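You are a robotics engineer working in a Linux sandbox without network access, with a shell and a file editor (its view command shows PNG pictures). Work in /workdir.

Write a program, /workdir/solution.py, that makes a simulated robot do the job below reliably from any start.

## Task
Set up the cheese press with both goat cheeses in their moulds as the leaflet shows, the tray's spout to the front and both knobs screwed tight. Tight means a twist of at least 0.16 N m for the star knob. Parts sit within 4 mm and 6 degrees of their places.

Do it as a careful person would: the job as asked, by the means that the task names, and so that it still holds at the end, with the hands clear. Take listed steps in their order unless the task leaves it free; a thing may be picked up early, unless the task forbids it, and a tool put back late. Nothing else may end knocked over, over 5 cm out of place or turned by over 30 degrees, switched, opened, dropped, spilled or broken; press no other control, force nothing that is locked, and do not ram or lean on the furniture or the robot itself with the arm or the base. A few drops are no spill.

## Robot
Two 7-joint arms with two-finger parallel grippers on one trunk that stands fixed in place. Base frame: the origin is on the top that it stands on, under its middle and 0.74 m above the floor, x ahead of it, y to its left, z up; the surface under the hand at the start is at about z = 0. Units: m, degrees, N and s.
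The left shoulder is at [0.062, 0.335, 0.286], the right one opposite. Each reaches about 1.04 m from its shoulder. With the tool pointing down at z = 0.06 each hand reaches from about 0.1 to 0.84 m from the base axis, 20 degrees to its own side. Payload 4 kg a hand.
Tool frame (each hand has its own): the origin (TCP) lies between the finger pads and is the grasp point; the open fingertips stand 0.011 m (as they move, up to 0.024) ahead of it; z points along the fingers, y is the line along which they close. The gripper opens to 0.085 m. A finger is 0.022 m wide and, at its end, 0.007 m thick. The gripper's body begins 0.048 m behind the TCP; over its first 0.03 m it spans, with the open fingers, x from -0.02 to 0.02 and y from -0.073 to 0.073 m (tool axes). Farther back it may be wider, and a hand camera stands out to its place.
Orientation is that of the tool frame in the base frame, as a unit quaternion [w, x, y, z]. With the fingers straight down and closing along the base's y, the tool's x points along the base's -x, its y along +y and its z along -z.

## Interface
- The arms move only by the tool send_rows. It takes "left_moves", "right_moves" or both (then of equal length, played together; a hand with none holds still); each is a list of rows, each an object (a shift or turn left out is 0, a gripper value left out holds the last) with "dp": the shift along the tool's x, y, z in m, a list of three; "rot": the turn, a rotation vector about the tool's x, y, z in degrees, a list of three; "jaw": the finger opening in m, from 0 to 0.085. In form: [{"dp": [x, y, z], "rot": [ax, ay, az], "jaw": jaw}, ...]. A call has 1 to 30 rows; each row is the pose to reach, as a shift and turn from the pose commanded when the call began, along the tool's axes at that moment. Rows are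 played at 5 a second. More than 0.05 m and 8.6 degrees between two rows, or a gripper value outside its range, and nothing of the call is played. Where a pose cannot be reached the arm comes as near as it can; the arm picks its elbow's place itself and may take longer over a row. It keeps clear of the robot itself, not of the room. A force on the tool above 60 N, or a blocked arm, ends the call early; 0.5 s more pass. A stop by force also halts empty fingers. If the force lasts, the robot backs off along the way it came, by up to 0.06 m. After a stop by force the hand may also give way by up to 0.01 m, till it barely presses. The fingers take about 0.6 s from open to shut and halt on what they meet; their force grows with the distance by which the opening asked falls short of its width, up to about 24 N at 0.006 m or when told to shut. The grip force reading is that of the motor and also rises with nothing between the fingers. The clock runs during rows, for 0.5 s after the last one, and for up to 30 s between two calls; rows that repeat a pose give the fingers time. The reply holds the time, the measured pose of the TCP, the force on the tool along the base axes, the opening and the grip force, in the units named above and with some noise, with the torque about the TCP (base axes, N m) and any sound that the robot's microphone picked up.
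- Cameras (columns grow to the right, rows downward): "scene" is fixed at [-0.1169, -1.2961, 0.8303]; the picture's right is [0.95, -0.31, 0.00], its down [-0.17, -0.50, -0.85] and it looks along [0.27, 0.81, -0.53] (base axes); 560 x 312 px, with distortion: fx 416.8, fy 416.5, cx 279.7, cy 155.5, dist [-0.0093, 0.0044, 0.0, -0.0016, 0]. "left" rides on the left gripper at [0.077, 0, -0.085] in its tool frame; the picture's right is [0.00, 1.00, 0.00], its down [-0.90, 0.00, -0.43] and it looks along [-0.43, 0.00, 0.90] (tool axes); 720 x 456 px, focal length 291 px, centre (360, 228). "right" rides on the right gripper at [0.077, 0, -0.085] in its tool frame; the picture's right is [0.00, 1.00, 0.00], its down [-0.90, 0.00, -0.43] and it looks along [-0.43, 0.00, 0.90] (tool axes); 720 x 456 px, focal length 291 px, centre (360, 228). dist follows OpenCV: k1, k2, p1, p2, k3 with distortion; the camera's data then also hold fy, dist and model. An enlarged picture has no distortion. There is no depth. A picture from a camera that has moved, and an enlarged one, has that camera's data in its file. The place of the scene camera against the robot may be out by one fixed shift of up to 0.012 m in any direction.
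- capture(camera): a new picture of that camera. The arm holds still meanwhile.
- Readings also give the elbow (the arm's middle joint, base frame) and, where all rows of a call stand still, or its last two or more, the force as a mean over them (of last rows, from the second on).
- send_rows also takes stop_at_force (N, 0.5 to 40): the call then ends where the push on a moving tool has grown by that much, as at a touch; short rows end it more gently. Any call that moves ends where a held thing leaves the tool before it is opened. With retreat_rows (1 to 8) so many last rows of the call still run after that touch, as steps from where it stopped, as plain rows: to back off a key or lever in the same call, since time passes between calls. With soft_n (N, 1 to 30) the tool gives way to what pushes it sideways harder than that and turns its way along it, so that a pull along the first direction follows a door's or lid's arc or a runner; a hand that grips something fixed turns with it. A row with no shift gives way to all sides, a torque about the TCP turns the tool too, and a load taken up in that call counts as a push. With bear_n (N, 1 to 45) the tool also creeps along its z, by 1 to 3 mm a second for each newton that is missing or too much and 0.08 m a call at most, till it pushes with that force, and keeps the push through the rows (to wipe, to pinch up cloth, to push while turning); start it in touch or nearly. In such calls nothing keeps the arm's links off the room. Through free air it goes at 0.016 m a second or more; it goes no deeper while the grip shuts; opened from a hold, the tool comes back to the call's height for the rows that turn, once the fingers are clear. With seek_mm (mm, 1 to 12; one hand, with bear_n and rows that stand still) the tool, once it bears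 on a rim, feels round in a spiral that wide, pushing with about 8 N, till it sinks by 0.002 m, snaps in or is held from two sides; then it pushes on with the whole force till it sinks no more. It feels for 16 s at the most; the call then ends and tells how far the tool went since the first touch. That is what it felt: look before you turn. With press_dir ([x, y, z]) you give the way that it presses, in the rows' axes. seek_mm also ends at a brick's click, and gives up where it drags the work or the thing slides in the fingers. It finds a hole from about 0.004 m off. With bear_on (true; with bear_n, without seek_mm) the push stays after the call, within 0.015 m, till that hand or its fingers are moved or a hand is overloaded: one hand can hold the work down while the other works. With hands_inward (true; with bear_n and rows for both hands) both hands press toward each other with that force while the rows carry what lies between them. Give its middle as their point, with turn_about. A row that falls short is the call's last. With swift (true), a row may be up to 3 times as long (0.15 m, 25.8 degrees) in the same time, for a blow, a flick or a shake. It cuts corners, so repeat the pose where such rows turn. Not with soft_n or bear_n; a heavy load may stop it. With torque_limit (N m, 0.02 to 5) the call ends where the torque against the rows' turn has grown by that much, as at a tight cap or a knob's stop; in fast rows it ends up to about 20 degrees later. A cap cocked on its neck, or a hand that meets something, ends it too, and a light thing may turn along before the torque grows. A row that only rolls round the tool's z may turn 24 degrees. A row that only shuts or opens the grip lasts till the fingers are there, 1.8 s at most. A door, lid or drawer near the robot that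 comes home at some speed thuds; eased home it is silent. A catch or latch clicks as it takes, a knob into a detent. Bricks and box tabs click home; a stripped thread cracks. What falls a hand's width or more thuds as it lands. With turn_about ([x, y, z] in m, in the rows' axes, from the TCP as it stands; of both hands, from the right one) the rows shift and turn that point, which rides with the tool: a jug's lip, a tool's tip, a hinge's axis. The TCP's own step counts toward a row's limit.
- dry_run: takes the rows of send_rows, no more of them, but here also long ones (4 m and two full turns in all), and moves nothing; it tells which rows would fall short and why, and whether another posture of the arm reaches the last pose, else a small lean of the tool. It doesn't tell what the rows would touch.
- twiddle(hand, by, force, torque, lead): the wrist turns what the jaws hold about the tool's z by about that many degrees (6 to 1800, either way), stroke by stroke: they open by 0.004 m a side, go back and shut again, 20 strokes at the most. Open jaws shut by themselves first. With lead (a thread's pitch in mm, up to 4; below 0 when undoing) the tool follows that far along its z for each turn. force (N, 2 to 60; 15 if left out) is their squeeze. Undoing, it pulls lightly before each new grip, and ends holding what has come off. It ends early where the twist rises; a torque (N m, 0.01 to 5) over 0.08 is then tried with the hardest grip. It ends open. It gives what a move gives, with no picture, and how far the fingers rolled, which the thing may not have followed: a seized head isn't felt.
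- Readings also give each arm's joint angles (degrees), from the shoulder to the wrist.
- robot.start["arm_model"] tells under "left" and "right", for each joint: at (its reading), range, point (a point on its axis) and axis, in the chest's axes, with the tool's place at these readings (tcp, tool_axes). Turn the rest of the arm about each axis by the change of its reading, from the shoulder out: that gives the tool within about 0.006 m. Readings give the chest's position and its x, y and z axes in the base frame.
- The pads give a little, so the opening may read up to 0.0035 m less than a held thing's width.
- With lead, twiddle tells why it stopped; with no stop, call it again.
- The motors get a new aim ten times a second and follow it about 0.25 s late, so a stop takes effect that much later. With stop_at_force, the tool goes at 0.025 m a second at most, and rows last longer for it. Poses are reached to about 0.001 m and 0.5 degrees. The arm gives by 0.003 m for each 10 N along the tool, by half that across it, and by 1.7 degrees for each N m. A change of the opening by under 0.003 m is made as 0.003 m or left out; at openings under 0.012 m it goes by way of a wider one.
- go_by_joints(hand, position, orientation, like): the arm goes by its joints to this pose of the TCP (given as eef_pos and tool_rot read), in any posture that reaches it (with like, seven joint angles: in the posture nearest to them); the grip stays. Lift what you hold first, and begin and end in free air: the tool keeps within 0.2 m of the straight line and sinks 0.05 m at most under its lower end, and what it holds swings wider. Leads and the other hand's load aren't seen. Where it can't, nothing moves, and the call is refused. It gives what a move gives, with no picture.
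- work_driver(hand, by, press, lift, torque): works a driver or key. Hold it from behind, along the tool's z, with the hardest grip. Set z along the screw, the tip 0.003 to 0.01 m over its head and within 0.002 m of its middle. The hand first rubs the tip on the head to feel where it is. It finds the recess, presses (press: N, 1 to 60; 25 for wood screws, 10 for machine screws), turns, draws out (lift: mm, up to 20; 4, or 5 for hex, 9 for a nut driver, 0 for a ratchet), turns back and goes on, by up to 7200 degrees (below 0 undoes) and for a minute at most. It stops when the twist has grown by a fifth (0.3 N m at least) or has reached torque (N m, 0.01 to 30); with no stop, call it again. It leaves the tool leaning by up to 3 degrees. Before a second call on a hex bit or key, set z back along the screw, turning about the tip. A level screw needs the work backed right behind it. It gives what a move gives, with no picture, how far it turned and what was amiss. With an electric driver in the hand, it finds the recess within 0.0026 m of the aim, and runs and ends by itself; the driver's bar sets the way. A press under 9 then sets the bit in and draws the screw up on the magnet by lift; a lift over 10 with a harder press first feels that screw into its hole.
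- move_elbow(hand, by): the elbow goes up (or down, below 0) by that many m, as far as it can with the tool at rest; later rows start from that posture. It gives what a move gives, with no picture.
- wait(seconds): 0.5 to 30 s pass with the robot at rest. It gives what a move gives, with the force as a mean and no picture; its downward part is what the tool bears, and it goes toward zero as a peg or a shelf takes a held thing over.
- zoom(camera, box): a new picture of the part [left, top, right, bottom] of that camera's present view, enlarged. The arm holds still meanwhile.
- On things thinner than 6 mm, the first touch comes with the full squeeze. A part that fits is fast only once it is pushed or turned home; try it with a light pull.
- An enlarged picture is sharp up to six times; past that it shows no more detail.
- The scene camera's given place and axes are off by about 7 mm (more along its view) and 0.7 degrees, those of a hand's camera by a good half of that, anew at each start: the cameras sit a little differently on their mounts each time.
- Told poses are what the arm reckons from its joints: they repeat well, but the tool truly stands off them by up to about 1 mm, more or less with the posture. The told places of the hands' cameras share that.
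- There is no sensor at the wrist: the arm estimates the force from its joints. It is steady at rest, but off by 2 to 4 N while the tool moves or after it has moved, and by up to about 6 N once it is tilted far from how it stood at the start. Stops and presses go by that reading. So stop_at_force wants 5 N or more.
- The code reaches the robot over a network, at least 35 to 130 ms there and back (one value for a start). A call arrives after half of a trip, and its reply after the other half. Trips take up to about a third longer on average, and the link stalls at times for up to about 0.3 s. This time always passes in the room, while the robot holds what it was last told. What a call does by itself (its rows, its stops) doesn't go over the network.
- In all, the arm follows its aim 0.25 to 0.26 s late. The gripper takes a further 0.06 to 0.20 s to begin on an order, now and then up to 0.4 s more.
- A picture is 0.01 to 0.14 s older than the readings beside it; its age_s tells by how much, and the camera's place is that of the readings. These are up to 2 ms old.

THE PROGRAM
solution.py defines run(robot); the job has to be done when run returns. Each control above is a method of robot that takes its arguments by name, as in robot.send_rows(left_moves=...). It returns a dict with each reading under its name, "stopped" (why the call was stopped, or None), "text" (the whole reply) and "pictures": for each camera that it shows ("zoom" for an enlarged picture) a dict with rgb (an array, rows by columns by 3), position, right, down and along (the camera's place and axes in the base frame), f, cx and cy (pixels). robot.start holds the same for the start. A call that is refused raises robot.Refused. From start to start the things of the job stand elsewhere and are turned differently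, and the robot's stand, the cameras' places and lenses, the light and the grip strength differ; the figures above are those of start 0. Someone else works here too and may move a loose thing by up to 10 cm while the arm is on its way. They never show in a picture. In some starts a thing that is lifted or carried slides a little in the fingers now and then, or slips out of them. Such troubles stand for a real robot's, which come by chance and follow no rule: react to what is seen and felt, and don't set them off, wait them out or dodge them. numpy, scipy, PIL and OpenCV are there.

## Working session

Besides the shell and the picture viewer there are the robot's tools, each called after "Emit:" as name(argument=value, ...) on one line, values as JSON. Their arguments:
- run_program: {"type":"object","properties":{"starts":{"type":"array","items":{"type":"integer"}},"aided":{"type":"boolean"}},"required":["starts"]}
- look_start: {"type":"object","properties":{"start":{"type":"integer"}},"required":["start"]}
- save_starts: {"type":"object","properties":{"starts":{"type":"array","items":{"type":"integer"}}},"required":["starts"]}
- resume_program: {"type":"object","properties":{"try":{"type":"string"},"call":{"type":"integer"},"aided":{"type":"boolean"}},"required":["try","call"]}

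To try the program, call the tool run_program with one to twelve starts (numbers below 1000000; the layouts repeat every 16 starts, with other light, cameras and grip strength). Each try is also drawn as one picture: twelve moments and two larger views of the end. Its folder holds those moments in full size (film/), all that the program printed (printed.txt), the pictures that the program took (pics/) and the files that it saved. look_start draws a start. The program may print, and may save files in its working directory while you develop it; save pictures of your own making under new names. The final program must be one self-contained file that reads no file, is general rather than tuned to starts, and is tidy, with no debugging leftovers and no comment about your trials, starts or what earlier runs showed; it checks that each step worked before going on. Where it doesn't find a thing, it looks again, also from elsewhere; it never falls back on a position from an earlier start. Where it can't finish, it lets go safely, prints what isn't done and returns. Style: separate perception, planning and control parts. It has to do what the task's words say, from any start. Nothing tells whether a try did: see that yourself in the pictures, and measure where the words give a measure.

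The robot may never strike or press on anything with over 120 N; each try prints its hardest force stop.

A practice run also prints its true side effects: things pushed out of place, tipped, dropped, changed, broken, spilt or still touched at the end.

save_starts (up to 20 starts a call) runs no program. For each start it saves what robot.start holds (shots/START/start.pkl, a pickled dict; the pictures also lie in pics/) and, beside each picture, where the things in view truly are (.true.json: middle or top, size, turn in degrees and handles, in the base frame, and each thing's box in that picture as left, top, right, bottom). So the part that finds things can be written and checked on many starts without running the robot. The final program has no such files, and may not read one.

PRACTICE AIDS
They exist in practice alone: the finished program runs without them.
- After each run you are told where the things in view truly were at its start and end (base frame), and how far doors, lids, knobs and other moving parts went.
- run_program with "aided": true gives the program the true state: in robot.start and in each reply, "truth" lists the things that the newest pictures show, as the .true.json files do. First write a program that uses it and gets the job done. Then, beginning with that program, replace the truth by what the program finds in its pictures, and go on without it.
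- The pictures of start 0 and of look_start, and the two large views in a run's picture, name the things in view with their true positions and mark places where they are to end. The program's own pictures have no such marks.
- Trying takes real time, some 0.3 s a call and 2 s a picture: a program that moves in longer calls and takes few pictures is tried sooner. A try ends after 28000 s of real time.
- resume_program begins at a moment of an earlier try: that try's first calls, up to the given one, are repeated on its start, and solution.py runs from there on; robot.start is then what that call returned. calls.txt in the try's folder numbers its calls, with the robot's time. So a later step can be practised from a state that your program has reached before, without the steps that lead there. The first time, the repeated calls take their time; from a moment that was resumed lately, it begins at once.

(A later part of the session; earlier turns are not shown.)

```bash
cd /workdir && cat src/30_perception.py src/32_fit.py
```

```text
# ----------------------------------------------------------------------------
# Perception: pictures
# ----------------------------------------------------------------------------

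def table_colour(rgb):
    """Colour of the table top, the bluest large surface in a picture."""
    pixels = cv2.blur(rgb, (5, 5))[::3, ::3].reshape(-1, 3) + 2.0
    red, green, blue = np.log(pixels).T
    plain = (np.abs(green - (red + blue) / 2) < 0.12) & (green > np.percentile(green, 30))
    bluest = np.percentile((blue - red)[plain], 85)
    return np.median(pixels[plain & (np.abs(blue - red - bluest) < 0.08)], axis=0)


class Camera:
    """What is known of a hand's camera: its colour balance and how it sits on its mount."""

    def __init__(self, picture):
        self.white = table_colour(picture["rgb"])
        self.lens = {key: picture[key] for key in ("f", "cx", "cy")}
        self.size = picture["rgb"].shape[1::-1]
        self.correction = np.zeros(6)
        self.calibrated = False


class Sight:
    """The geometry of a camera at one pose of its hand."""

    def __init__(self, camera, tool, opening, lens=None):
        lens = lens or camera.lens
        self.camera = camera
        self.tool = tool
        self.gripper = gripper_shape(opening)
        self.focal = lens["f"]
        self.centre = np.array([lens["cx"], lens["cy"]]) - 0.5

    @property
    def pose(self):
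        return self.tool @ CAMERA_MOUNT @ nudge(self.camera.correction)

    @property
    def eye(self):
        return self.pose[:3, 3]

    def project(self, points, pose=None):
        local = carry(inv(self.pose if pose is None else pose), points)
        return local[..., :2] / np.maximum(local[..., 2:], 1e-3) * self.focal + self.centre

    def rays(self, pixels):
        flat = (pixels - self.centre) / self.focal
        return np.c_[flat, np.ones(len(flat))] @ self.pose[:3, :3].T

    def shows(self, points):
        """Which points are in the picture and clear of the gripper."""
        pixels = self.project(points)
        shown = ((pixels > 4) & (pixels < np.subtract(self.camera.size, 5))).all(1)
        inverse = inv(self.tool)
        margin = (1.0 if self.camera.calibrated else 5.0) * MM
        shown[shown] = ~self.gripper.hides(carry(inverse, self.eye),
                                           carry(inverse, points[shown]), margin)
        return shown


class View(Sight):
    """A picture of a hand's camera."""

    def __init__(self, camera, picture, position, opening):
        axes = np.transpose([picture["right"], picture["down"], picture["along"]])
        rotation = Rotation.from_matrix(axes).as_matrix() @ CAMERA_MOUNT[:3, :3].T
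        super().__init__(camera, frame(position, rotation), opening, picture)
        balanced = ((picture["rgb"] + 2.0) / camera.white).astype(np.float32)
        self.image = cv2.GaussianBlur(balanced, (0, 0), 0.8)
        self.glare = (picture["rgb"][..., :2].min(2) > 245).astype(np.uint8)

    @cached_property
    def tint(self):
        red, green, blue = np.moveaxis(np.log(self.image), 2, 0)
        return np.dstack([red - blue, green - (red + blue) / 2, (red + green + blue) / 3])

    @cached_property
    def slopes(self):
        return [cv2.Sobel(self.image, -1, *order) / 8 for order in ((1, 0), (0, 1))]

    @cached_property
    def grain(self):
        """The slope that noise alone gives, and that an edge has to stand out from."""
        return max(np.median(norm(self.slopes[0][::4, ::4], axis=2)), 0.005)

    @cached_property
    def open_part(self):
        """Mask of the picture without the gripper."""
        width, height = self.camera.size
        pixels = np.stack(np.meshgrid(np.arange(2, width, 4), np.arange(2, height, 4)), -1)
        shown = self.shows(self.eye + 0.4 * self.rays(pixels.reshape(-1, 2)))
        return cv2.resize(shown.reshape(pixels.shape[:2]).astype(np.uint8), (width, height))

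    def mask(self, colour):
        low, high = np.transpose(colour)
        mask = cv2.inRange(self.tint, low, high) // 255
        return mask | self.glare if colour in (GREY, PAPER, STEEL, CREAM) else mask

    def table_points(self):
        """Points, on the table's plane, of the outlines of the large table-coloured areas."""
        mask = cv2.morphologyEx(self.mask(TABLE) & self.open_part, cv2.MORPH_OPEN, np.ones((7, 7)))
        outlines = cv2.findContours(mask, cv2.RETR_EXTERNAL, cv2.CHAIN_APPROX_SIMPLE)[0]
        pixels = [line[:, 0] for line in outlines if cv2.contourArea(line) > 6000]
        rays = unit(self.rays(np.vstack(pixels + [np.zeros((0, 2))])))
        rays = rays[rays[:, 2] < -0.35]
        return (self.eye - rays * self.eye[2] / rays[:, 2:])[:, :2]


def sample(image, pixels):
    """An image's values at an array of pixels with two leading axes."""
    return cv2.remap(image, pixels.astype(np.float32), None, cv2.INTER_LINEAR)

# ----------------------------------------------------------------------------
# Perception: fitting models to pictures
# ----------------------------------------------------------------------------

STEP = 0.5  # pixels between the samples across an edge


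def unhidden(view, points, things, margin=0.5 * MM):
    seen = view.shows(points)
    for thing in things:
        seen[seen] = ~thing.hides(view.eye, points[seen], margin)
    return seen


class Edges:
    """The visible edges of some things, and where the picture has edges near them."""

    def __init__(self, view, things, others, reach):
        points, tangents, self.total = [], [], 0
        for thing in things:
            local, along = thing.kind.shape.edges(carry(inv(thing.pose), view.eye))
            placed = carry(thing.pose, local)
            seen = unhidden(view, placed, [other for other in things + others if other is not thing])
            points.append(placed[seen])
            tangents.append(along[seen] @ thing.pose[:3, :3].T)
            self.total += len(local)
        self.view = view
        self.points = np.vstack(points)
        self.pixels = view.project(self.points)
        along = unit(view.project(self.points + 1e-4 * np.vstack(tangents)) - self.pixels)
        self.normals = np.c_[-along[:, 1], along[:, 0]]
        self.steps = np.arange(-np.ceil(reach), np.ceil(reach) + STEP / 2, STEP)
        if len(self.points):
            self.weights, self.offsets = self.peaks(along)

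    def peaks(self, along):
        """For each sample across each edge: how clearly an edge peaks there, and just where."""
        pixels = self.pixels[:, None] + self.steps[:, None] * self.normals[:, None]
        right, down = (sample(slope, pixels) for slope in self.view.slopes)
        across, aslant = (norm(right * way[:, None, :1] + down * way[:, None, 1:], axis=2)
                          for way in (self.normals, along))
        before, after = np.roll(across, 2, axis=1), np.roll(across, -2, axis=1)
        peak = (across >= np.roll(across, 1, axis=1)) & (across > np.roll(across, -1, axis=1))
        peak &= (across > before) & (across > after) & (across > 1.7 * aslant)
        peak[:, :2] = peak[:, -2:] = False
        clear = np.maximum(across - 2 * self.view.grain, 0)
        bend = np.minimum(before - 2 * across + after, -1e-9)
        return peak * clear / (clear + 0.012), self.steps + STEP * (before - after) / bend

    def shift_by(self, motion):
        """How far each edge moves along its normal when the things make this motion."""
        return ((self.view.project(carry(motion, self.points)) - self.pixels) * self.normals).sum(1)

    def agreement(self, shifts, blur):
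        """For each row of shifts, how well the shifted edges meet the picture's."""
        spread = np.exp(-0.5 * ((self.steps[:, None] - self.steps) / blur) ** 2)
        near = np.minimum(self.weights @ spread, 1)
        index = np.clip(np.rint((shifts - self.steps[0]) / STEP), 0, len(self.steps) - 1)
        return near[np.arange(len(self.points)), index.astype(int)].mean(-1)

    def nearest(self, blur):
        """The offset of the picture's edge that belongs to each point, and its weight."""
        merit = self.weights * np.exp(-0.5 * (self.offsets / blur) ** 2)
        pick = np.arange(len(self.points)), merit.argmax(1)
        return self.offsets[pick] * (merit[pick] > 0), merit[pick]


@dataclass
class Fit:
    pose: np.ndarray
    support: float      # share of the visible edges that the picture bears out
    visible: float      # share of the edges that are in view
    edges: Edges = None


def fit(view, things, spread, others=(), pivot=None):
    """Moves the things, as one body, till their edges meet the picture's; fits the first's pose.

    `spread` is the uncertainty, in mm and degrees, in the axes of `pivot` or of the first thing.
    """
    guess, spread, others = things[0].pose, np.array(spread, float), list(others)
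    pivot = guess if pivot is None else pivot
    pixel = view.focal * MM / max(norm(guess[:3, 3] - view.eye), 0.05)
    size = max(norm(spread[:3]), np.radians(norm(spread[3:])) * things[0].kind.radius) * pixel
    random = np.random.default_rng(0)
    change = np.zeros(6)

    def motion(six):
        return pivot @ nudge(six) @ inv(pivot)

    def edges_at(six, reach):
        edges = Edges(view, [thing.moved(motion(six)) for thing in things], others, reach)
        if len(edges.points) < 12:
            return edges, None
        undo = inv(motion(six))
        return edges, np.transpose([edges.shift_by(motion(six + 0.1 * axis) @ undo) / 0.1
                                    for axis in np.eye(6)])

    for scale in (1.0, 0.4, 0.15):
        edges, slopes = edges_at(change, 3 * scale * size + 3)
        if slopes is None:
            return Fit(guess, 0.0, 0.0)
        trials = random.normal(size=(3000, 6)) * spread * scale
        trials[0] = 0
        score = edges.agreement(trials @ slopes.T, max(0.2 * scale * size, 0.6))
        change = change + trials[np.argmax(score - 0.004 * (((change + trials) / spread) ** 2).sum(1))]
    for blur in (1.5, 1.0, 0.8, 0.8):
        edges, slopes = edges_at(change, 4)
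        if slopes is None:
            return Fit(guess, 0.0, 0.0)
        offsets, weights = edges.nearest(blur)
        change = change + np.linalg.solve((slopes.T * weights) @ slopes + np.diag(spread ** -2.0),
                                          slopes.T @ (weights * offsets) - change / spread ** 2)
    return Fit(motion(change) @ guess, weights.mean(), len(weights) / edges.total, edges)


def colour_share(view, thing, others=()):
    """How well a thing has its colour where it should, and lacks it where it should not."""
    mask, share = view.mask(thing.kind.colour).astype(np.float32), 1.0
    for wanted, probes in ((1, thing.kind.probes), (0, thing.kind.blanks)):
        points = carry(thing.pose, np.reshape(probes, (-1, 3)) * MM)
        points = points[unhidden(view, points, others)]
        if len(points):
            share *= 1 - np.abs(sample(mask, view.project(points)[None]) - wanted).mean()
        elif wanted:
            return 0.0
    return share


# ----------------------------------------------------------------------------
# Perception: finding parts on the table
# ----------------------------------------------------------------------------

BINS = 12  # directions of edges


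class Plan:
    """A picture as seen from straight above, on level planes, over a stretch of the table."""

    def __init__(self, view, low, high, cell):
        self.view, self.low, self.cell = view, np.array(low), cell
        axes = [np.arange(start, end, cell) for start, end in zip(low, high)]
        self.spots = np.stack(np.meshgrid(*axes, indexing="ij"), -1)
        self.layers = {}

    def pixels(self, z):
        return self.view.project(np.dstack([self.spots, np.full(self.spots.shape[:2], z)]))

    def colour(self, colour, z, wanted):
        """Where the colour is, or where it is not; undecided where the picture does not tell."""
        if (colour, z, wanted) not in self.layers:
            pixels = self.pixels(z)
            shown = sample(self.view.open_part, pixels) > 0
            right = sample(self.view.mask(colour), pixels) == wanted
            self.layers[colour, z, wanted] = np.where(shown, right, 0.75).astype(np.float32)
        return self.layers[colour, z, wanted]

    def edges(self, z):
        """For each direction, how clearly an edge of that direction runs near each spot."""
        if z not in self.layers:
            pixels = self.pixels(z)
            flat = sample(self.view.image, pixels)
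            x, y = (cv2.Sobel(flat, -1, *order) / 8 for order in ((0, 1), (1, 0)))
            double = (x * x - y * y).sum(2) + 2j * (x * y).sum(2)
            clear = np.maximum(np.sqrt(np.abs(double)) - 2 * self.view.grain, 0)
            clear, angle = clear / (clear + 0.03), np.angle(double)
            shown = cv2.erode(sample(self.view.open_part, pixels), np.ones((3, 3))) > 0
            layers = [clear * np.maximum(np.cos(angle - 2 * np.pi * index / BINS), 0) ** 4
                      for index in range(BINS)]
            self.layers[z] = [cv2.blur(np.where(shown, layer, 0.2).astype(np.float32), (2, 2),
                                       anchor=(0, 0)) for layer in layers]
        return self.layers[z]

    def gather(self, layers, offsets):
        """At each spot, the mean over the layers of their values at the offsets from it."""
        total = np.zeros(self.spots.shape[:2], np.float32)
        rows, columns = total.shape
        for layer, (down, right) in zip(layers, offsets.astype(int)):
            if abs(down) < rows and abs(right) < columns:
                total[max(-down, 0):rows - max(down, 0), max(-right, 0):columns - max(right, 0)] += \
                    layer[max(down, 0):rows + min(down, 0), max(right, 0):columns + min(right, 0)]
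        return total / len(offsets)

    def proposals(self, kind, level, allowed):
        """The likeliest poses, among the allowed spots, of a thing that stands at this level."""
        shape = kind.shape
        chosen = np.flatnonzero(np.isin((shape.points[:, 2] / MM).round(1), kind.outline))
        chosen = chosen[np.linspace(0, len(chosen) - 1, 56).astype(int)]
        points, tangents = shape.points[chosen], shape.tangents[chosen]
        paints = [(np.array(probes) * MM,
                   [self.colour(kind.colour, level + z * MM, wanted) for _, _, z in probes])
                  for wanted, probes in ((1, kind.probes), (0, kind.blanks)) if probes]
        turns = np.arange(0, kind.period or 1, np.degrees(1.5 * self.cell / (kind.radius * MM)))
        best = np.zeros(self.spots.shape[:2], np.float32)
        best_yaw = np.zeros_like(best)
        for yaw in turns:
            turned = turn((0, 0, yaw)).T
            along = tangents @ turned
            bins = np.rint(np.arctan2(along[:, 0], -along[:, 1]) / np.pi * BINS).astype(int) % BINS
            layers = [self.edges(round(level + z, 4))[index] for z, index in zip(points[:, 2], bins)]
            score = self.gather(layers, np.floor((points @ turned)[:, :2] / self.cell))
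            for probes, layers in paints:
                score *= self.gather(layers, np.rint((probes @ turned)[:, :2] / self.cell))
            best_yaw[score > best] = yaw
            best = np.maximum(best, score)
        best *= allowed
        poses = []
        for _ in range(kind.count + 3):
            spot = np.unravel_index(best.argmax(), best.shape)
            if best[spot] > 0.12:
                poses.append(upright(*self.spots[spot], level, best_yaw[spot]))
            best[norm(self.spots - self.spots[spot], axis=2) < max(0.02, kind.radius * MM / 3)] = 0
        return poses


def settle(view, thing, others=(), doubt=3.0):
    """Fits a thing that stands upright at a known level; None if the picture does not bear it out.

    `doubt` is that of its place, in mm.
    """
    kind = thing.kind
    depth = 0.6 if view.camera.calibrated else 4.0
    swing = np.degrees(doubt / kind.radius) if kind.period else 0.01
    result = fit(view, [thing], (doubt, doubt, depth, 0.15, 0.15, swing), others)
    colour = colour_share(view, thing.at(result.pose), others)
    if result.support < 0.48 or result.visible < 0.25 or colour < 0.5:
        return None
    middle = carry(result.pose, (0, 0, kind.outline[0] * MM))
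    rise = thing.pose[2, 3] - result.pose[2, 3]
    spot = middle + (view.eye - middle) * rise / (view.eye[2] - middle[2])
    return Thing(kind, upright(*spot[:2], thing.pose[2, 3], yaw_of(result.pose)),
                 result.support * min(result.visible + 0.2, 1) * min(colour + 0.25, 1))


def overlap(first, second):
    """Whether two things would have to share some space."""
    def core(thing):
        points = thing.kind.shape.points * (0.6, 0.6, 0)
        return carry(thing.pose, np.vstack([points, (0, 0, 0)]) + (0, 0, 0.003))

    return (gap(first.pose, second.pose) < 0.03 or first.distance(core(second)).min() < 0
            or second.distance(core(first)).min() < 0)


def plan_of(view, table, cell):
    """The stretch of the table that a picture shows well."""
    around = 1.2 * view.eye[2] + 0.1
    low = np.maximum(table.corners.min(0) - 0.12, view.eye[:2] - around)
    high = np.minimum(table.corners.max(0) + 0.12, view.eye[:2] + around)
    return Plan(view, low, np.maximum(high, low + 0.05), cell)


def detect(plan, kind, table, others):
    """The things of one kind that a picture shows standing on the table, clear of the others."""
    spots = np.c_[plan.spots.reshape(-1, 2), np.full(plan.spots.size // 2, 0.003)]
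    limits = [[-0.03], [0.1]] if kind is LEAFLET else 0
    allowed = (table.overhang(spots) < limits).all(0)
    for other in others:
        near = allowed & (norm(spots[:, :2] - other.pose[:2, 3], axis=1) < other.kind.radius * MM)
        allowed[near] = other.distance(spots[near]) > 0.01
    found = [settle(plan.view, Thing(kind, pose), others, plan.cell / MM) for level in kind.levels
             for pose in plan.proposals(kind, level * MM, allowed.reshape(plan.spots.shape[:2]))]
    kept = []
    for thing in sorted(filter(None, found), key=lambda thing: -thing.merit):
        if (thing.merit > (0.3 if kind is LEAFLET else 0.48)
                and not any(overlap(thing, other) for other in kept + others)):
            kept.append(thing)
    return kept


# ----------------------------------------------------------------------------
# Perception: the camera on its mount, the front of the press, the part in the hand
# ----------------------------------------------------------------------------

def calibrate(views, thing, others):
    """Works out how a camera sits on its hand from views of one thing. True if they agree."""
    camera = views[0].camera
    prior = np.r_[6, 6, 6, 1, 1, 1, 10, 10, 3, np.full(3 * len(views), 0.25)]
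    values = np.r_[camera.correction, np.zeros(len(prior) - 6)]

    def placed(values):
        return thing.pose @ nudge((*values[6:8], 0, 0, 0, values[8]))

    for spread in ((7, 7, 5, 0.5, 0.5, 2), (1, 1, 1, 0.2, 0.2, 0.4)):
        matches = []
        for index, view in enumerate(views):
            result = fit(view, [thing.at(placed(values))], spread, others)
            if result.support > 0.45 and result.visible > 0.3:
                edges = result.edges
                offsets, weights = edges.nearest(0.8)
                matches.append((index, carry(inv(result.pose), edges.points), edges.normals,
                                edges.pixels + offsets[:, None] * edges.normals, weights))
        if len(matches) < 3:
            break

        def misses(values):
            for index, points, normals, pixels, weights in matches:
                eye = shifted(views[index].tool @ CAMERA_MOUNT @ nudge(values[:6]),
                              values[9 + 3 * index:12 + 3 * index] * MM)
                seen = views[index].project(carry(placed(values), points), eye)
                yield ((seen - pixels) * normals).sum(1) * np.sqrt(weights)

        values = least_squares(lambda values: np.concatenate([*misses(values), values / prior]),
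                               values, method="lm").x
        camera.correction = values[:6]
    else:
        _dbg("calibrated", thing.kind.name, len(matches), values.round(2), np.concatenate([*misses(values)]).std())
        camera.calibrated = np.concatenate([*misses(values)]).std() < 0.7 and max(abs(values[9:])) < 2
    if not camera.calibrated:
        camera.correction = np.zeros(6)
    return camera.calibrated


def face_points(base, side):
    """Points on a long face of the base: where its two labels would be, and between them."""
    labels = [(x, side * 62, z) for x, z in product(np.r_[-90:-29:5, 30:91:5], (12, 16, 20))]
    plain = [(x, side * 62, z) for x, z in product(np.r_[-16:17:4, -108, 108], (12, 16, 20))]
    return [carry(base.pose, np.array(points) * MM) for points in (labels, plain)]


def face_in_view(sight, base, side, others):
    """How squarely and how wholly a long face shows, from 0 to 1."""
    labels, plain = face_points(base, side)
    facing = side * unit(sight.eye - labels.mean(0)) @ base.pose[:3, 1]
    return facing * min(unhidden(sight, points, others, 3 * MM).mean() for points in (labels, plain))


def label_sign(view, base, side, others):
    """1 if this long face shows the brass labels, -1 if it is plain, 0 if that is unclear."""
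    if face_in_view(view, base, side, others) < 0.25:
        return 0
    shown = [points[unhidden(view, points, others, 3 * MM)] for points in face_points(base, side)]
    labels, plain = (sample(view.tint, view.project(points)[None])[0, :, 0] for points in shown)
    low, middle, high = np.percentile(labels, (25, 50, 75)) - np.median(plain)
    _dbg("labels", side, round(low, 2), round(middle, 2), round(high, 2), round(np.median(plain), 2))
    return 1 if middle > 0.2 else -1 if max(-low, high) < 0.1 else 0


def held_pose(view, load):
    """The pose in the tool frame of the part in the fingers; None if it is not seen there."""
    guess = load.moved(view.tool)
    pads = view.tool @ frame((0, 0, fingertip(load.kind.grip.width * MM) - 0.007))
    roll = 6 if load.kind is KNOB else 0.5
    firm, *slid = (fit(view, [guess], spread, pivot=pads) for spread in (
        (1, 0.5, 0.7, 0.3, 0.7, roll), (3, 0.5, 3, 0.4, 4, roll), (6, 0.5, 5, 0.4, 10, roll)))
    best = max(slid, key=lambda result: result.support)
    best = best if best.support > firm.support + 0.05 else firm
    _dbg("held", load.kind.name, [round(r.support, 2) for r in (firm, *slid)], round(best.visible, 2), round(colour_share(view, guess.at(best.pose)), 2), ((inv(view.tool) @ best.pose)[:3, 3] / MM - load.pose[:3, 3] / MM).round(2), (view.tool[:3, :3].T @ guess.pose[:3, :3] @ turn_between(guess.pose, best.pose)).round(2))
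    if best.support < 0.42 or colour_share(view, guess.at(best.pose)) < 0.5:
        return None
    return inv(view.tool) @ best.pose
```

```bash
cd /workdir && cat src/35_scene.py
```

```text
# ----------------------------------------------------------------------------
# Perception: what stands where
# ----------------------------------------------------------------------------

class Table:
    """The table top as far as it has been seen: its outline, and a grid of spots on it."""

    def __init__(self, shoulders):
        spots = np.array(list(product(np.arange(-0.18, 0.9, 0.03), np.arange(-1.1, 1.1, 0.03))))
        near = np.min([norm(spots - shoulder[:2], axis=1) for shoulder in shoulders], axis=0)
        self.spots = np.c_[spots, 0 * near][(near < 0.8) & (near > 0.08)]
        self.looks = np.zeros(len(self.spots))
        self.bare = np.zeros(len(self.spots), bool)
        self.corners = np.zeros((0, 2))

    def absorb(self, view, things=()):
        points = np.vstack([self.corners, view.table_points()]).astype(np.float32)
        self.corners = cv2.approxPolyDP(cv2.convexHull(points), 0.003, True)[:, 0]
        covered = self.covered(view, things)
        self.looks += covered
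        self.bare |= covered & (sample(view.mask(TABLE), view.project(self.spots)[None])[0] > 0)

    def covered(self, sight, things):
        """The spots that a camera sees steeply enough to find a part there."""
        steep = norm(self.spots[:, :2] - sight.eye[:2], axis=1) < 1.25 * sight.eye[2]
        steep[steep] = unhidden(sight, self.spots[steep] + (0, 0, 0.01), things, 0.005)
        return steep

    def overhang(self, points):
        """How far points lie beyond the near edges, and beyond the far ones, where walls may be."""
        along = unit(np.roll(self.corners, -1, axis=0) - self.corners)
        outward = np.c_[along[:, 1], -along[:, 0]]
        beyond = points[:, :2] @ outward.T - (self.corners * outward).sum(1)
        far = outward[:, 0] > 0.3
        return np.array([beyond[:, edges].max(1, initial=-1) for edges in (~far, far)])

    def interest(self):
        """How much there is to learn by looking at each spot."""
        return 0.15 ** self.looks * np.exp(-np.maximum(self.overhang(self.spots), 0).sum(0) / 0.06)


class Scene:
    """What is known of the table and of everything on it."""

    def __init__(self, shoulders):
        self.table = Table(shoulders)
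        self.robot = Thing(Kind("robot", robot_shape(shoulders), radius=450), np.eye(4))
        self.leaflet = None
        self.base = None
        self.front = np.zeros(2)    # sum of the ways that pictures show the base to face
        self.loose = []
        self.fitted = {}            # by kind and number of the seat

    @property
    def press(self):
        return [self.base, *self.fitted.values()] if self.base else []

    @property
    def fixtures(self):
        return [self.robot] + [self.leaflet] * bool(self.leaflet)

    @property
    def front_known(self):
        return norm(self.front) > 1.5

    def things(self, *without):
        return [thing for thing in self.fixtures + self.press + self.loose if thing not in without]

    def of_kind(self, kind):
        return [thing for thing in self.loose if thing.kind is kind]

    def free_seats(self, kind):
        return [index for index in range(kind.count) if (kind, index) not in self.fitted]

    def support(self, kind, index):
        """The thing that holds a seat."""
        below = SEATS[kind][0]
        return self.base if below is BASE else self.fitted[below, index % below.count]

    def seat(self, kind, index):
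        places = SEATS[kind][1]
        return self.support(kind, index).pose @ frame(np.array(places[index % len(places)]) * MM)

    def complete(self):
        return bool(self.base) and all(len(self.of_kind(kind)) >= len(self.free_seats(kind))
                                       for kind in PARTS)

    def absorb(self, view):
        """Takes in a picture from well above the table."""
        self.table.absorb(view, self.fixtures + self.press)
        plan = plan_of(view, self.table, 0.003)
        for leaflet in detect(plan_of(view, self.table, 0.006), LEAFLET, self.table, [self.robot]):
            if leaflet.merit > (self.leaflet.merit if self.leaflet else 0):
                self.leaflet = leaflet
        if self.front_known:
            self.track_press(view)
        else:
            for base in detect(plan, BASE, self.table, self.fixtures)[:1]:
                self.read_front(view, base)
        standing = self.fixtures + self.press
        self.loose = [thing for thing in (self.review(view, thing) for thing in self.loose)
                      if thing and not any(overlap(thing, other) for other in standing)]
        for kind in PARTS:
            if sum(thing.merit > 0.6 for thing in self.of_kind(kind)) < len(self.free_seats(kind)):
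                for new in detect(plan, kind, self.table, standing):
                    rivals = [old for old in self.loose if overlap(old, new)]
                    if all(new.merit > old.merit for old in rivals):
                        self.loose = [old for old in self.loose if old not in rivals] + [new]
        _dbg("scene", [(t.kind.name[:4], *(t.pose[:2, 3] / MM).round().astype(int).tolist(), round(yaw_of(t.pose)), round(float(t.merit), 2)) for t in self.things(self.robot, *self.fitted.values())], self.front.round(1))

    def read_front(self, view, base):
        """Notes what a picture tells of the base, and turns it so that its labels face its -y."""
        others = self.things(self.base)
        seen = base.at(fit(view, [base], (3, 3, 6, 0.6, 0.6, 0.5), others).pose)
        for side in (-1, 1):
            sign = label_sign(view, seen, side, others)
            self.front += sign * side * base.pose[:2, 1]
        if base.merit > (self.base.merit - 0.1 if self.base else 0):
            self.base = base
        if self.front @ self.base.pose[:2, 1] > 0:
            self.base.pose = self.base.pose @ upright(yaw=180)

    def review(self, view, thing):
        """A loose part as a picture with a clear view of it shows it; None if it has gone."""
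        others = self.things(thing)
        outline = carry(thing.pose, thing.kind.shape.points)
        if (gap(thing.pose, view.pose) > 0.9 * view.eye[2]
                or unhidden(view, outline, others, 3 * MM).mean() < 0.75):
            return thing
        return settle(view, thing, others, 6.0)

    def track_press(self, view, carried=()):
        """Measures the press anew, searching round about if it has moved. True if it was seen."""
        others = self.fixtures + self.loose + list(carried)
        doubt = 1.5 if view.camera.calibrated else 6.0
        result = fit(view, self.press, (doubt, doubt, doubt / 2, 0.1, 0.1, doubt / 3), others)
        _dbg("press", round(result.support, 2), round(result.visible, 2), (result.pose[:3, 3] / MM).round(1), round(yaw_of(result.pose), 2))
        if result.visible < 0.15:
            return False
        if result.support < 0.5:
            plan = plan_of(view, self.table, 0.003)
            near = norm(plan.spots - self.base.pose[:2, 3], axis=2) < 0.15
            for pose in [self.base.pose] + plan.proposals(BASE, 0.0, near):
                motion = facing(pose, yaw_of(self.base.pose), BASE) @ inv(self.base.pose)
                other = fit(view, [thing.moved(motion) for thing in self.press],
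                            (4, 4, doubt / 2, 0.1, 0.1, 2), others)
                if other.visible > 0.15 and other.support > result.support + 0.05:
                    result = other
        if result.support < 0.42:
            return False
        if view.camera.calibrated or gap(result.pose, self.base.pose) > 0.015:
            motion = levelled(result.pose, 0) @ inv(self.base.pose)
            for thing in self.press:
                thing.pose = motion @ thing.pose
        return True

    def measure(self, view, thing, doubt, carried=()):
        """Fits one part of the press by itself; None if the picture does not show it there."""
        others = self.things(thing) + list(carried)
        swing = np.degrees(doubt / thing.kind.radius) if thing.kind.period else 0.01
        result = fit(view, [thing], (doubt, doubt, doubt / 2, doubt / 3, doubt / 3, swing), others)
        _dbg("measure", thing.kind.name, round(result.support, 2), round(result.visible, 2), round(colour_share(view, thing.at(result.pose), others), 2), ((inv(thing.pose) @ result.pose)[:3, 3] / MM).round(1), turn_between(thing.pose, result.pose).round(1))
        return result.pose if result.support > 0.45 and result.visible > 0.15 else None
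```

```bash
cd /workdir && cat src/40_planning.py
```

```text
# ----------------------------------------------------------------------------
# Planning
# ----------------------------------------------------------------------------

OPEN = 0.085
MAX_TWIST = 160
TRAVEL = 0.178      # height at which the fingertips, or a load's underside, cross the table
TILTS = (0, -8, 8, -16, 16, -24, 24)


class Reach:
    """Where an arm can go with its elbow up. Twist is 0 with the camera on the far side."""

    def __init__(self, start, name):
        model = start["arm_model"][name]
        chest = frame(start["chest position"], np.transpose(start["chest axes"]))
        joints = carry(chest, model["point"])
        self.shoulder = np.r_[joints[0, :2], joints[1, 2]]
        self.upper = norm(joints[3] - joints[1])
        self.fore = norm(joints[5] - joints[3])
        self.hand = norm(carry(chest, model["tcp"]) - joints[5])
        bends = np.cos(np.radians(model["range"][3]))
        self.longest, self.shortest = np.sqrt(
            self.upper ** 2 + self.fore ** 2 + 2 * self.upper * self.fore * bends)
        self.wrist_bend = model["range"][5][1]
        self.roll_sense = -np.sign(np.dot(model["axis"][6], model["tool_axes"][2]))

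    def wrist(self, pose):
        return pose[:3, 3] - self.hand * pose[:3, 2] - self.shoulder

    def azimuth(self, pose):
        x, y, _ = self.wrist(pose)
        return np.degrees(np.arctan2(y, x))

    def twist(self, pose, near=0.0):
        return near + wrap(yaw_of(pose) - self.azimuth(pose) - 180 - near)

    def twisted(self, position, twist):
        """The upright pose with this twist."""
        return tool_pose(position, self.azimuth(tool_pose(position, 0)) + 180 + twist)

    def station(self, azimuth, radius, z, twist=0.0):
        return self.twisted(carry(upright(*self.shoulder[:2], z, azimuth), (radius, 0, 0)), twist)

    def margin(self, pose):
        """About how far, in m, the pose lies inside the arm's range."""
        wrist = self.wrist(pose)
        span, level = norm(wrist), norm(wrist[:2])
        cosine = (span ** 2 + self.fore ** 2 - self.upper ** 2) / (2 * span * self.fore)
        rise = np.arctan2(wrist[2], level) - np.arccos(np.clip(cosine, -1, 1))
        forearm = np.r_[np.cos(rise) * wrist[:2] / level, np.sin(rise)]
        bend = np.degrees(np.arccos(np.clip(forearm @ pose[:3, 2], -1, 1)))
        return min(span - self.shortest, self.longest - span, (self.wrist_bend - bend) * 2 * MM,
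                   level - 0.13)

    def lowered(self, pose):
        """The pose, or, where that is too far away, the highest one under it that is not."""
        while self.margin(pose) < 0.008 and norm(self.wrist(pose)[:2]) > 0.4 and pose[2, 3] > 0:
            pose = raised(pose, -0.005)
        return pose

    def crossing(self, start, twist, goal, bow=0.0):
        """Poses from start to goal that pass round the shoulder and spare the wrist's end stop."""
        yaws = [self.azimuth(start) + twist, self.azimuth(goal) + self.twist(goal)]
        leans = [upright(yaw=-yaw - 180) @ pose for yaw, pose in zip(yaws, (start, goal))]
        radii = [norm(pose[:2, 3] - self.shoulder[:2]) for pose in (start, goal)]
        poses = []
        for share in np.linspace(0, 1, 19):
            spot = start[:3, 3] + share * (goal[:3, 3] - start[:3, 3])
            out = spot[:2] - self.shoulder[:2]
            bulge = np.sin(np.pi * share)
            least = min(np.interp(share, (0, 1), radii), 0.27)
            spot[:2] = self.shoulder[:2] + unit(out) * max(norm(out) + bow * bulge, least)
            yaw = np.interp(share, (0, 1), yaws) + 180
            poses.append(self.lowered(frame(spot, turn((0, 0, yaw)) @ blend(*leans, share)[:3, :3])))
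        return poses


def arm_gap(reach, pose, other_reach, other_pose):
    """Level distance between two arms, each taken as the line from its shoulder to its hand."""
    lines = [np.linspace(arm.shoulder[:2], at[:2, 3], 12)
             for arm, at in ((reach, pose), (other_reach, other_pose))]
    return norm(lines[0][:, None] - lines[1], axis=2).min()


def effort(arm, pose):
    """About how many seconds an arm takes to a pose."""
    return max(gap(pose, arm.pose) / 0.2, abs(arm.reach.twist(pose) - arm.twist) / 40)


def hold_on(kind, yaw, tilt):
    """The tool's pose in the frame of a part that it holds, tilted about its closing line."""
    grip = kind.grip
    tips = tool_pose((0, 0, (grip.tips + 11 * abs(np.sin(np.radians(tilt)))) * MM), yaw)
    return (tips @ frame((-grip.setback * MM, 0, 0), turn((0, tilt, 0)))
            @ frame((0, 0, -fingertip(grip.width * MM))))


def turned_alike(pose, kind):
    """The poses that a part's symmetry makes as good as this one."""
    step = kind.period if kind.period > 90 else 15
    return [pose @ upright(yaw=yaw) for yaw in np.arange(0, 360, step)]


def bulk(opening, load=None):
    """Balls in the tool frame that fill out the hand and outline its load."""
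    if load is None:
        return hand_balls(opening)
    points = load.kind.shape.points[::5]
    points = carry(load.pose, np.vstack([points, points * (1, 1, 0)]))
    return np.vstack([hand_balls(opening), np.c_[points, np.zeros(len(points))]])


def travel_height(pose, balls):
    """The height of the TCP at which everything on a hand clears the press."""
    return TRAVEL + (balls[:, 3] - balls[:, :3] @ pose[2, :3]).max()


def overhead(reach, pose, balls):
    """The pose over a working pose that the hand comes to and looks from."""
    return reach.lowered(at_height(pose, max(travel_height(pose, balls), pose[2, 3] + 0.02)))


@dataclass
class Pick:
    """A way to take a part."""
    cost: float
    arm: object
    thing: Thing
    pose: np.ndarray    # of the tool
    hold: np.ndarray    # of the tool in the part's frame
    place: np.ndarray   # of the tool at the seat; None where the part has to be put aside first


class Planner:
    """Chooses where to look from, which hand takes a part and how, and the ways between."""

    def __init__(self, scene, arms):
        self.scene = scene
        self.arms = arms

    def other(self, arm):
        return self.arms[arm is self.arms[0]]

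    def crowding(self, poses, balls, least, ample, without=None):
        """A cost for each thing that the balls come nearer to than is ample; inf under `least`."""
        points = np.vstack([carry(pose, balls[:, :3]) for pose in poses])
        radii = np.tile(balls[:, 3], len(poses))
        over_edge = (self.scene.table.overhang(points)[1] + radii).max()
        cost = max(over_edge + 0.02, 0) / 0.02
        for thing in self.scene.things(without):
            near = norm(points[:, :2] - thing.pose[:2, 3], axis=1) < thing.kind.radius * MM + 0.1
            room = (thing.distance(points[near]) - radii[near]).min(initial=1)
            cost += np.inf if room < least else 3 * max(1 - room / ample, 0) ** 2
        return cost

    def stance(self, arm, pose, opening, lift, without=None):
        """What it costs to work at a pose, and to come to it from `lift` above."""
        column = [raised(pose, height) for height in np.linspace(0, lift, 8)]
        margin, twist = min(map(arm.reach.margin, column[::7])), abs(arm.reach.twist(pose))
        if margin < 0.006 or twist > MAX_TWIST:
            return np.inf
        trespass = max(0.33 - norm(pose[:2, 3] - self.other(arm).reach.shoulder[:2]), 0)
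        return (2 * max(1 - margin / 0.05, 0) + (twist / MAX_TWIST) ** 4 + 12 * trespass
                + self.crowding(column, hand_balls(opening), 0.0015, 0.02, without))

    def route(self, arm, goal, pick=None):
        """Legs up, across and down from where the arm is, or from a pick; None without a way."""
        start, twist, load = arm.pose, arm.twist, arm.load
        if pick:
            start, twist, load = pick.pose, arm.reach.twist(pick.pose), pick.thing.at(inv(pick.hold))
        balls = bulk(OPEN, load)
        lowest = max(max(pose[2, 3], travel_height(pose, balls)) for pose in (start, goal))
        best, best_cost = None, np.inf
        for rise, bow in product((0, 0.06, 0.12, 0.18), (0, -0.1, 0.1)):
            cost = 6 * rise + 4 * abs(bow)
            if cost < best_cost:
                poses = arm.reach.crossing(at_height(start, lowest + rise), twist,
                                           at_height(goal, lowest + rise), bow)
                cost += self.crowding(poses[1:-1], balls, 0.004, 0.025, pick and pick.thing)
                if cost < best_cost and min(map(arm.reach.margin, poses[1:-1])) > 0:
                    best, best_cost = poses, cost
        return best and [[start, best[0]], best, [best[-1], goal]]

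    def in_the_open(self, pose):
        """Whether a hand here is well clear of the walls and of the mast."""
        return self.scene.table.overhang(pose[None, :3, 3])[1, 0] < -0.13 and norm(pose[:2, 3]) > 0.2

    def parking(self, arm, poses):
        """Where the other arm has to wait while this one goes through the poses, if not as it is."""
        idle = self.other(arm)

        def room(spot):
            return min(arm_gap(arm.reach, pose, idle.reach, spot) for pose in poses)

        def merit(spot):
            over_edge = max(self.scene.table.overhang(spot[None, :3, 3])[0, 0] + 0.1, 0)
            return min(room(spot), 0.4) - 0.15 * over_edge - 0.003 * effort(idle, spot)

        if room(idle.pose) > 0.3:
            return None
        spots = [idle.reach.station(azimuth, 0.26, 0.42) for azimuth in range(-110, 111, 10)]
        spot = max(filter(self.in_the_open, spots), default=idle.pose, key=merit)
        return spot if room(spot) > room(idle.pose) + 0.02 else None

    def lookouts(self):
        """Arms and poses to look for parts from, the most promising first."""
        table, options = self.scene.table, []
        interest, tall = table.interest(), self.scene.fixtures + self.scene.press
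        for arm, azimuth, radius, twist in product(self.arms, range(-108, 109, 18),
                                                   (0.26, 0.38, 0.5), (-120, -60, 0, 60, 120)):
            pose = arm.reach.station(azimuth, radius, 0.36, twist)
            if (arm.reach.margin(pose) > 0.01 and self.in_the_open(pose)
                    and table.overhang(pose[None, :3, 3])[0, 0] < 0.08):
                gain = interest[table.covered(Sight(arm.camera, pose, OPEN), tall)].sum()
                other = self.other(arm)
                in_the_way = arm_gap(arm.reach, pose, other.reach, other.pose) < 0.3
                options.append((gain / (6 + effort(arm, pose) + 4 * in_the_way), arm, pose))
        return [option[1:] for option in sorted(options, key=lambda option: -option[0])]

    def face_lookouts(self):
        """Arms and poses that show a long face of the base, the best first."""
        base, options = self.scene.base, []
        for arm, side, along, away, twist in product(self.arms, (-1, 1), (-0.1, 0, 0.1),
                                                     (0.14, 0.22, 0.3), range(-150, 151, 30)):
            pose = arm.reach.twisted(carry(base.pose, (along, side * away, 0.21)), twist)
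            if (arm.reach.margin(pose) > 0.01 and self.in_the_open(pose) and effort(arm, pose) > 0.4
                    and self.crowding([pose], hand_balls(OPEN), 0.02, 0.02) < np.inf):
                sight = Sight(arm.camera, pose, OPEN)
                whole = sight.shows(carry(base.pose, BASE.shape.points)).mean()
                merit = whole * face_in_view(sight, base, side, self.scene.things(base))
                options.append((merit - 0.02 * effort(arm, pose), arm, pose))
        return [option[1:] for option in sorted(options, key=lambda option: -option[0])]

    def calibration_poses(self, arm, thing):
        """Poses over a thing that differ in turn, height and place; None if there is no room."""
        x, y = thing.pose[:2, 3] - arm.reach.shoulder[:2]
        radius, sense = np.clip(np.hypot(x, y), 0.28, 0.6), 1 if arm.twist < 0 else -1
        poses = [arm.reach.station(np.degrees(np.arctan2(y, x) + sense * aside / radius), radius, z,
                                   sense * twist)
                 for aside, z, twist in ((0, 0.21, -100), (0.1, 0.3, -30), (-0.08, 0.2, 30),
                                         (0, 0.29, 100))]
        outline = carry(thing.pose, thing.kind.shape.points)
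        shown = min(Sight(arm.camera, pose, OPEN).shows(outline).mean() for pose in poses)
        usable = (shown > 0.4 and min(map(arm.reach.margin, poses)) > 0.005
                  and self.crowding(poses, hand_balls(OPEN), 0.015, 0.015) < 2)
        return poses if usable else None

    def sighting(self, arm, pose):
        """A pose over this one, or beside that, from which the base shows past the load."""
        balls = bulk(OPEN, arm.load)
        above = overhead(arm.reach, pose, balls)
        outline = carry(self.scene.base.pose, BASE.shape.points)

        def merit(pose):
            sight = Sight(arm.camera, pose, arm.opening)
            shown = unhidden(sight, outline, [arm.load.moved(pose)]).mean()
            return (min(shown, 0.3) - 0.5 * gap(pose, above) - 0.1 * gap(pose, arm.pose)
                    - 0.1 * self.stance(arm, pose, OPEN, 0) - 0.1 * self.crowding([pose], balls, 0, 0.02))

        shifts = [(0, 0, 0), (-0.08, 0, 0), (0, -0.11, 0), (0, 0.11, 0), (0, -0.16, 0), (0, 0.16, 0)]
        return max((above @ frame(shift) for shift in shifts), key=merit)

    def placings(self, arm, kind, hold, seats):
        """(cost, key, tool pose) for each way to set a held part on the seats, the best first."""
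        options = []
        for key, seat in seats:
            for pose in turned_alike(seat, kind):
                pose = pose @ hold
                lift = max(TRAVEL - 0.01 - seat[2, 3], 0.02) if seat[2, 3] > 0.02 else 0.08
                cost = self.stance(arm, pose, kind.grip.release * MM, lift)
                options.append((cost, key, pose))
        return sorted((option for option in options if option[0] < np.inf), key=lambda o: o[0])

    def seatings(self, arm, kind, hold):
        """The ways to set a held part into the press."""
        if lean_of(hold) < 173:
            return []
        seats = [(index, raised(self.scene.seat(kind, index), kind.grip.drop * MM))
                 for index in self.scene.free_seats(kind)]
        return self.placings(arm, kind, hold, seats)

    def asides(self, arm, kind, hold):
        """The ways to put a held part on the table, where a hand that can seat it can take it."""
        table = self.scene.table
        upright_hold = hold_on(kind, kind.grip.yaws[0], 0)
        takers = [taker for taker in self.arms if self.seatings(taker, kind, upright_hold)]
        taken = table.spots[~table.bare]
        options = []
        for spot in table.spots[table.bare]:
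            room = min(norm(taken - spot, axis=1).min(),
                       *(thing.distance(spot[None] + (0, 0, 0.01))[0] for thing in self.scene.things()))
            room -= kind.radius * MM
            pose = tool_pose(spot + (0, 0, 0.05), 0)
            margin = min(arm.reach.margin(pose),
                         max((taker.reach.margin(pose) for taker in takers or self.arms)))
            if room > 0.005 and margin > 0.02:
                options.append((min(room, 0.06) + min(margin, 0.08) - 0.03 * gap(pose, arm.pose), spot))
        options.sort(key=lambda option: -option[0])
        yaws = range(0, int(kind.period), 45) if kind.period > 90 else (0,)
        return self.placings(arm, kind, hold, [(None, upright(*spot, yaw))
                                               for _, spot in options[:4] for yaw in yaws])

    def picks(self, kind):
        """The ways to take a loose part of this kind, the best first."""
        options = []
        for arm, yaw, tilt in product(self.arms, kind.grip.yaws, TILTS):
            hold = hold_on(kind, yaw, tilt)
            seatings = self.seatings(arm, kind, hold)
            onward, _, place = seatings[0] if seatings else (8 + abs(tilt) / 6, None, None)
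            for thing in self.scene.of_kind(kind):
                for pose in turned_alike(thing.pose, kind):
                    pose = pose @ hold
                    lift = max(kind.height - kind.grip.tips + 20, 50) * MM
                    cost = (self.stance(arm, pose, kind.grip.opening * MM, lift, thing) + onward
                            + 0.1 * effort(arm, pose) + (not arm.camera.calibrated) - 2 * thing.merit)
                    options.append(Pick(cost, arm, thing, pose, hold, place))
        return sorted((pick for pick in options if pick.cost < np.inf), key=lambda pick: pick.cost)
```

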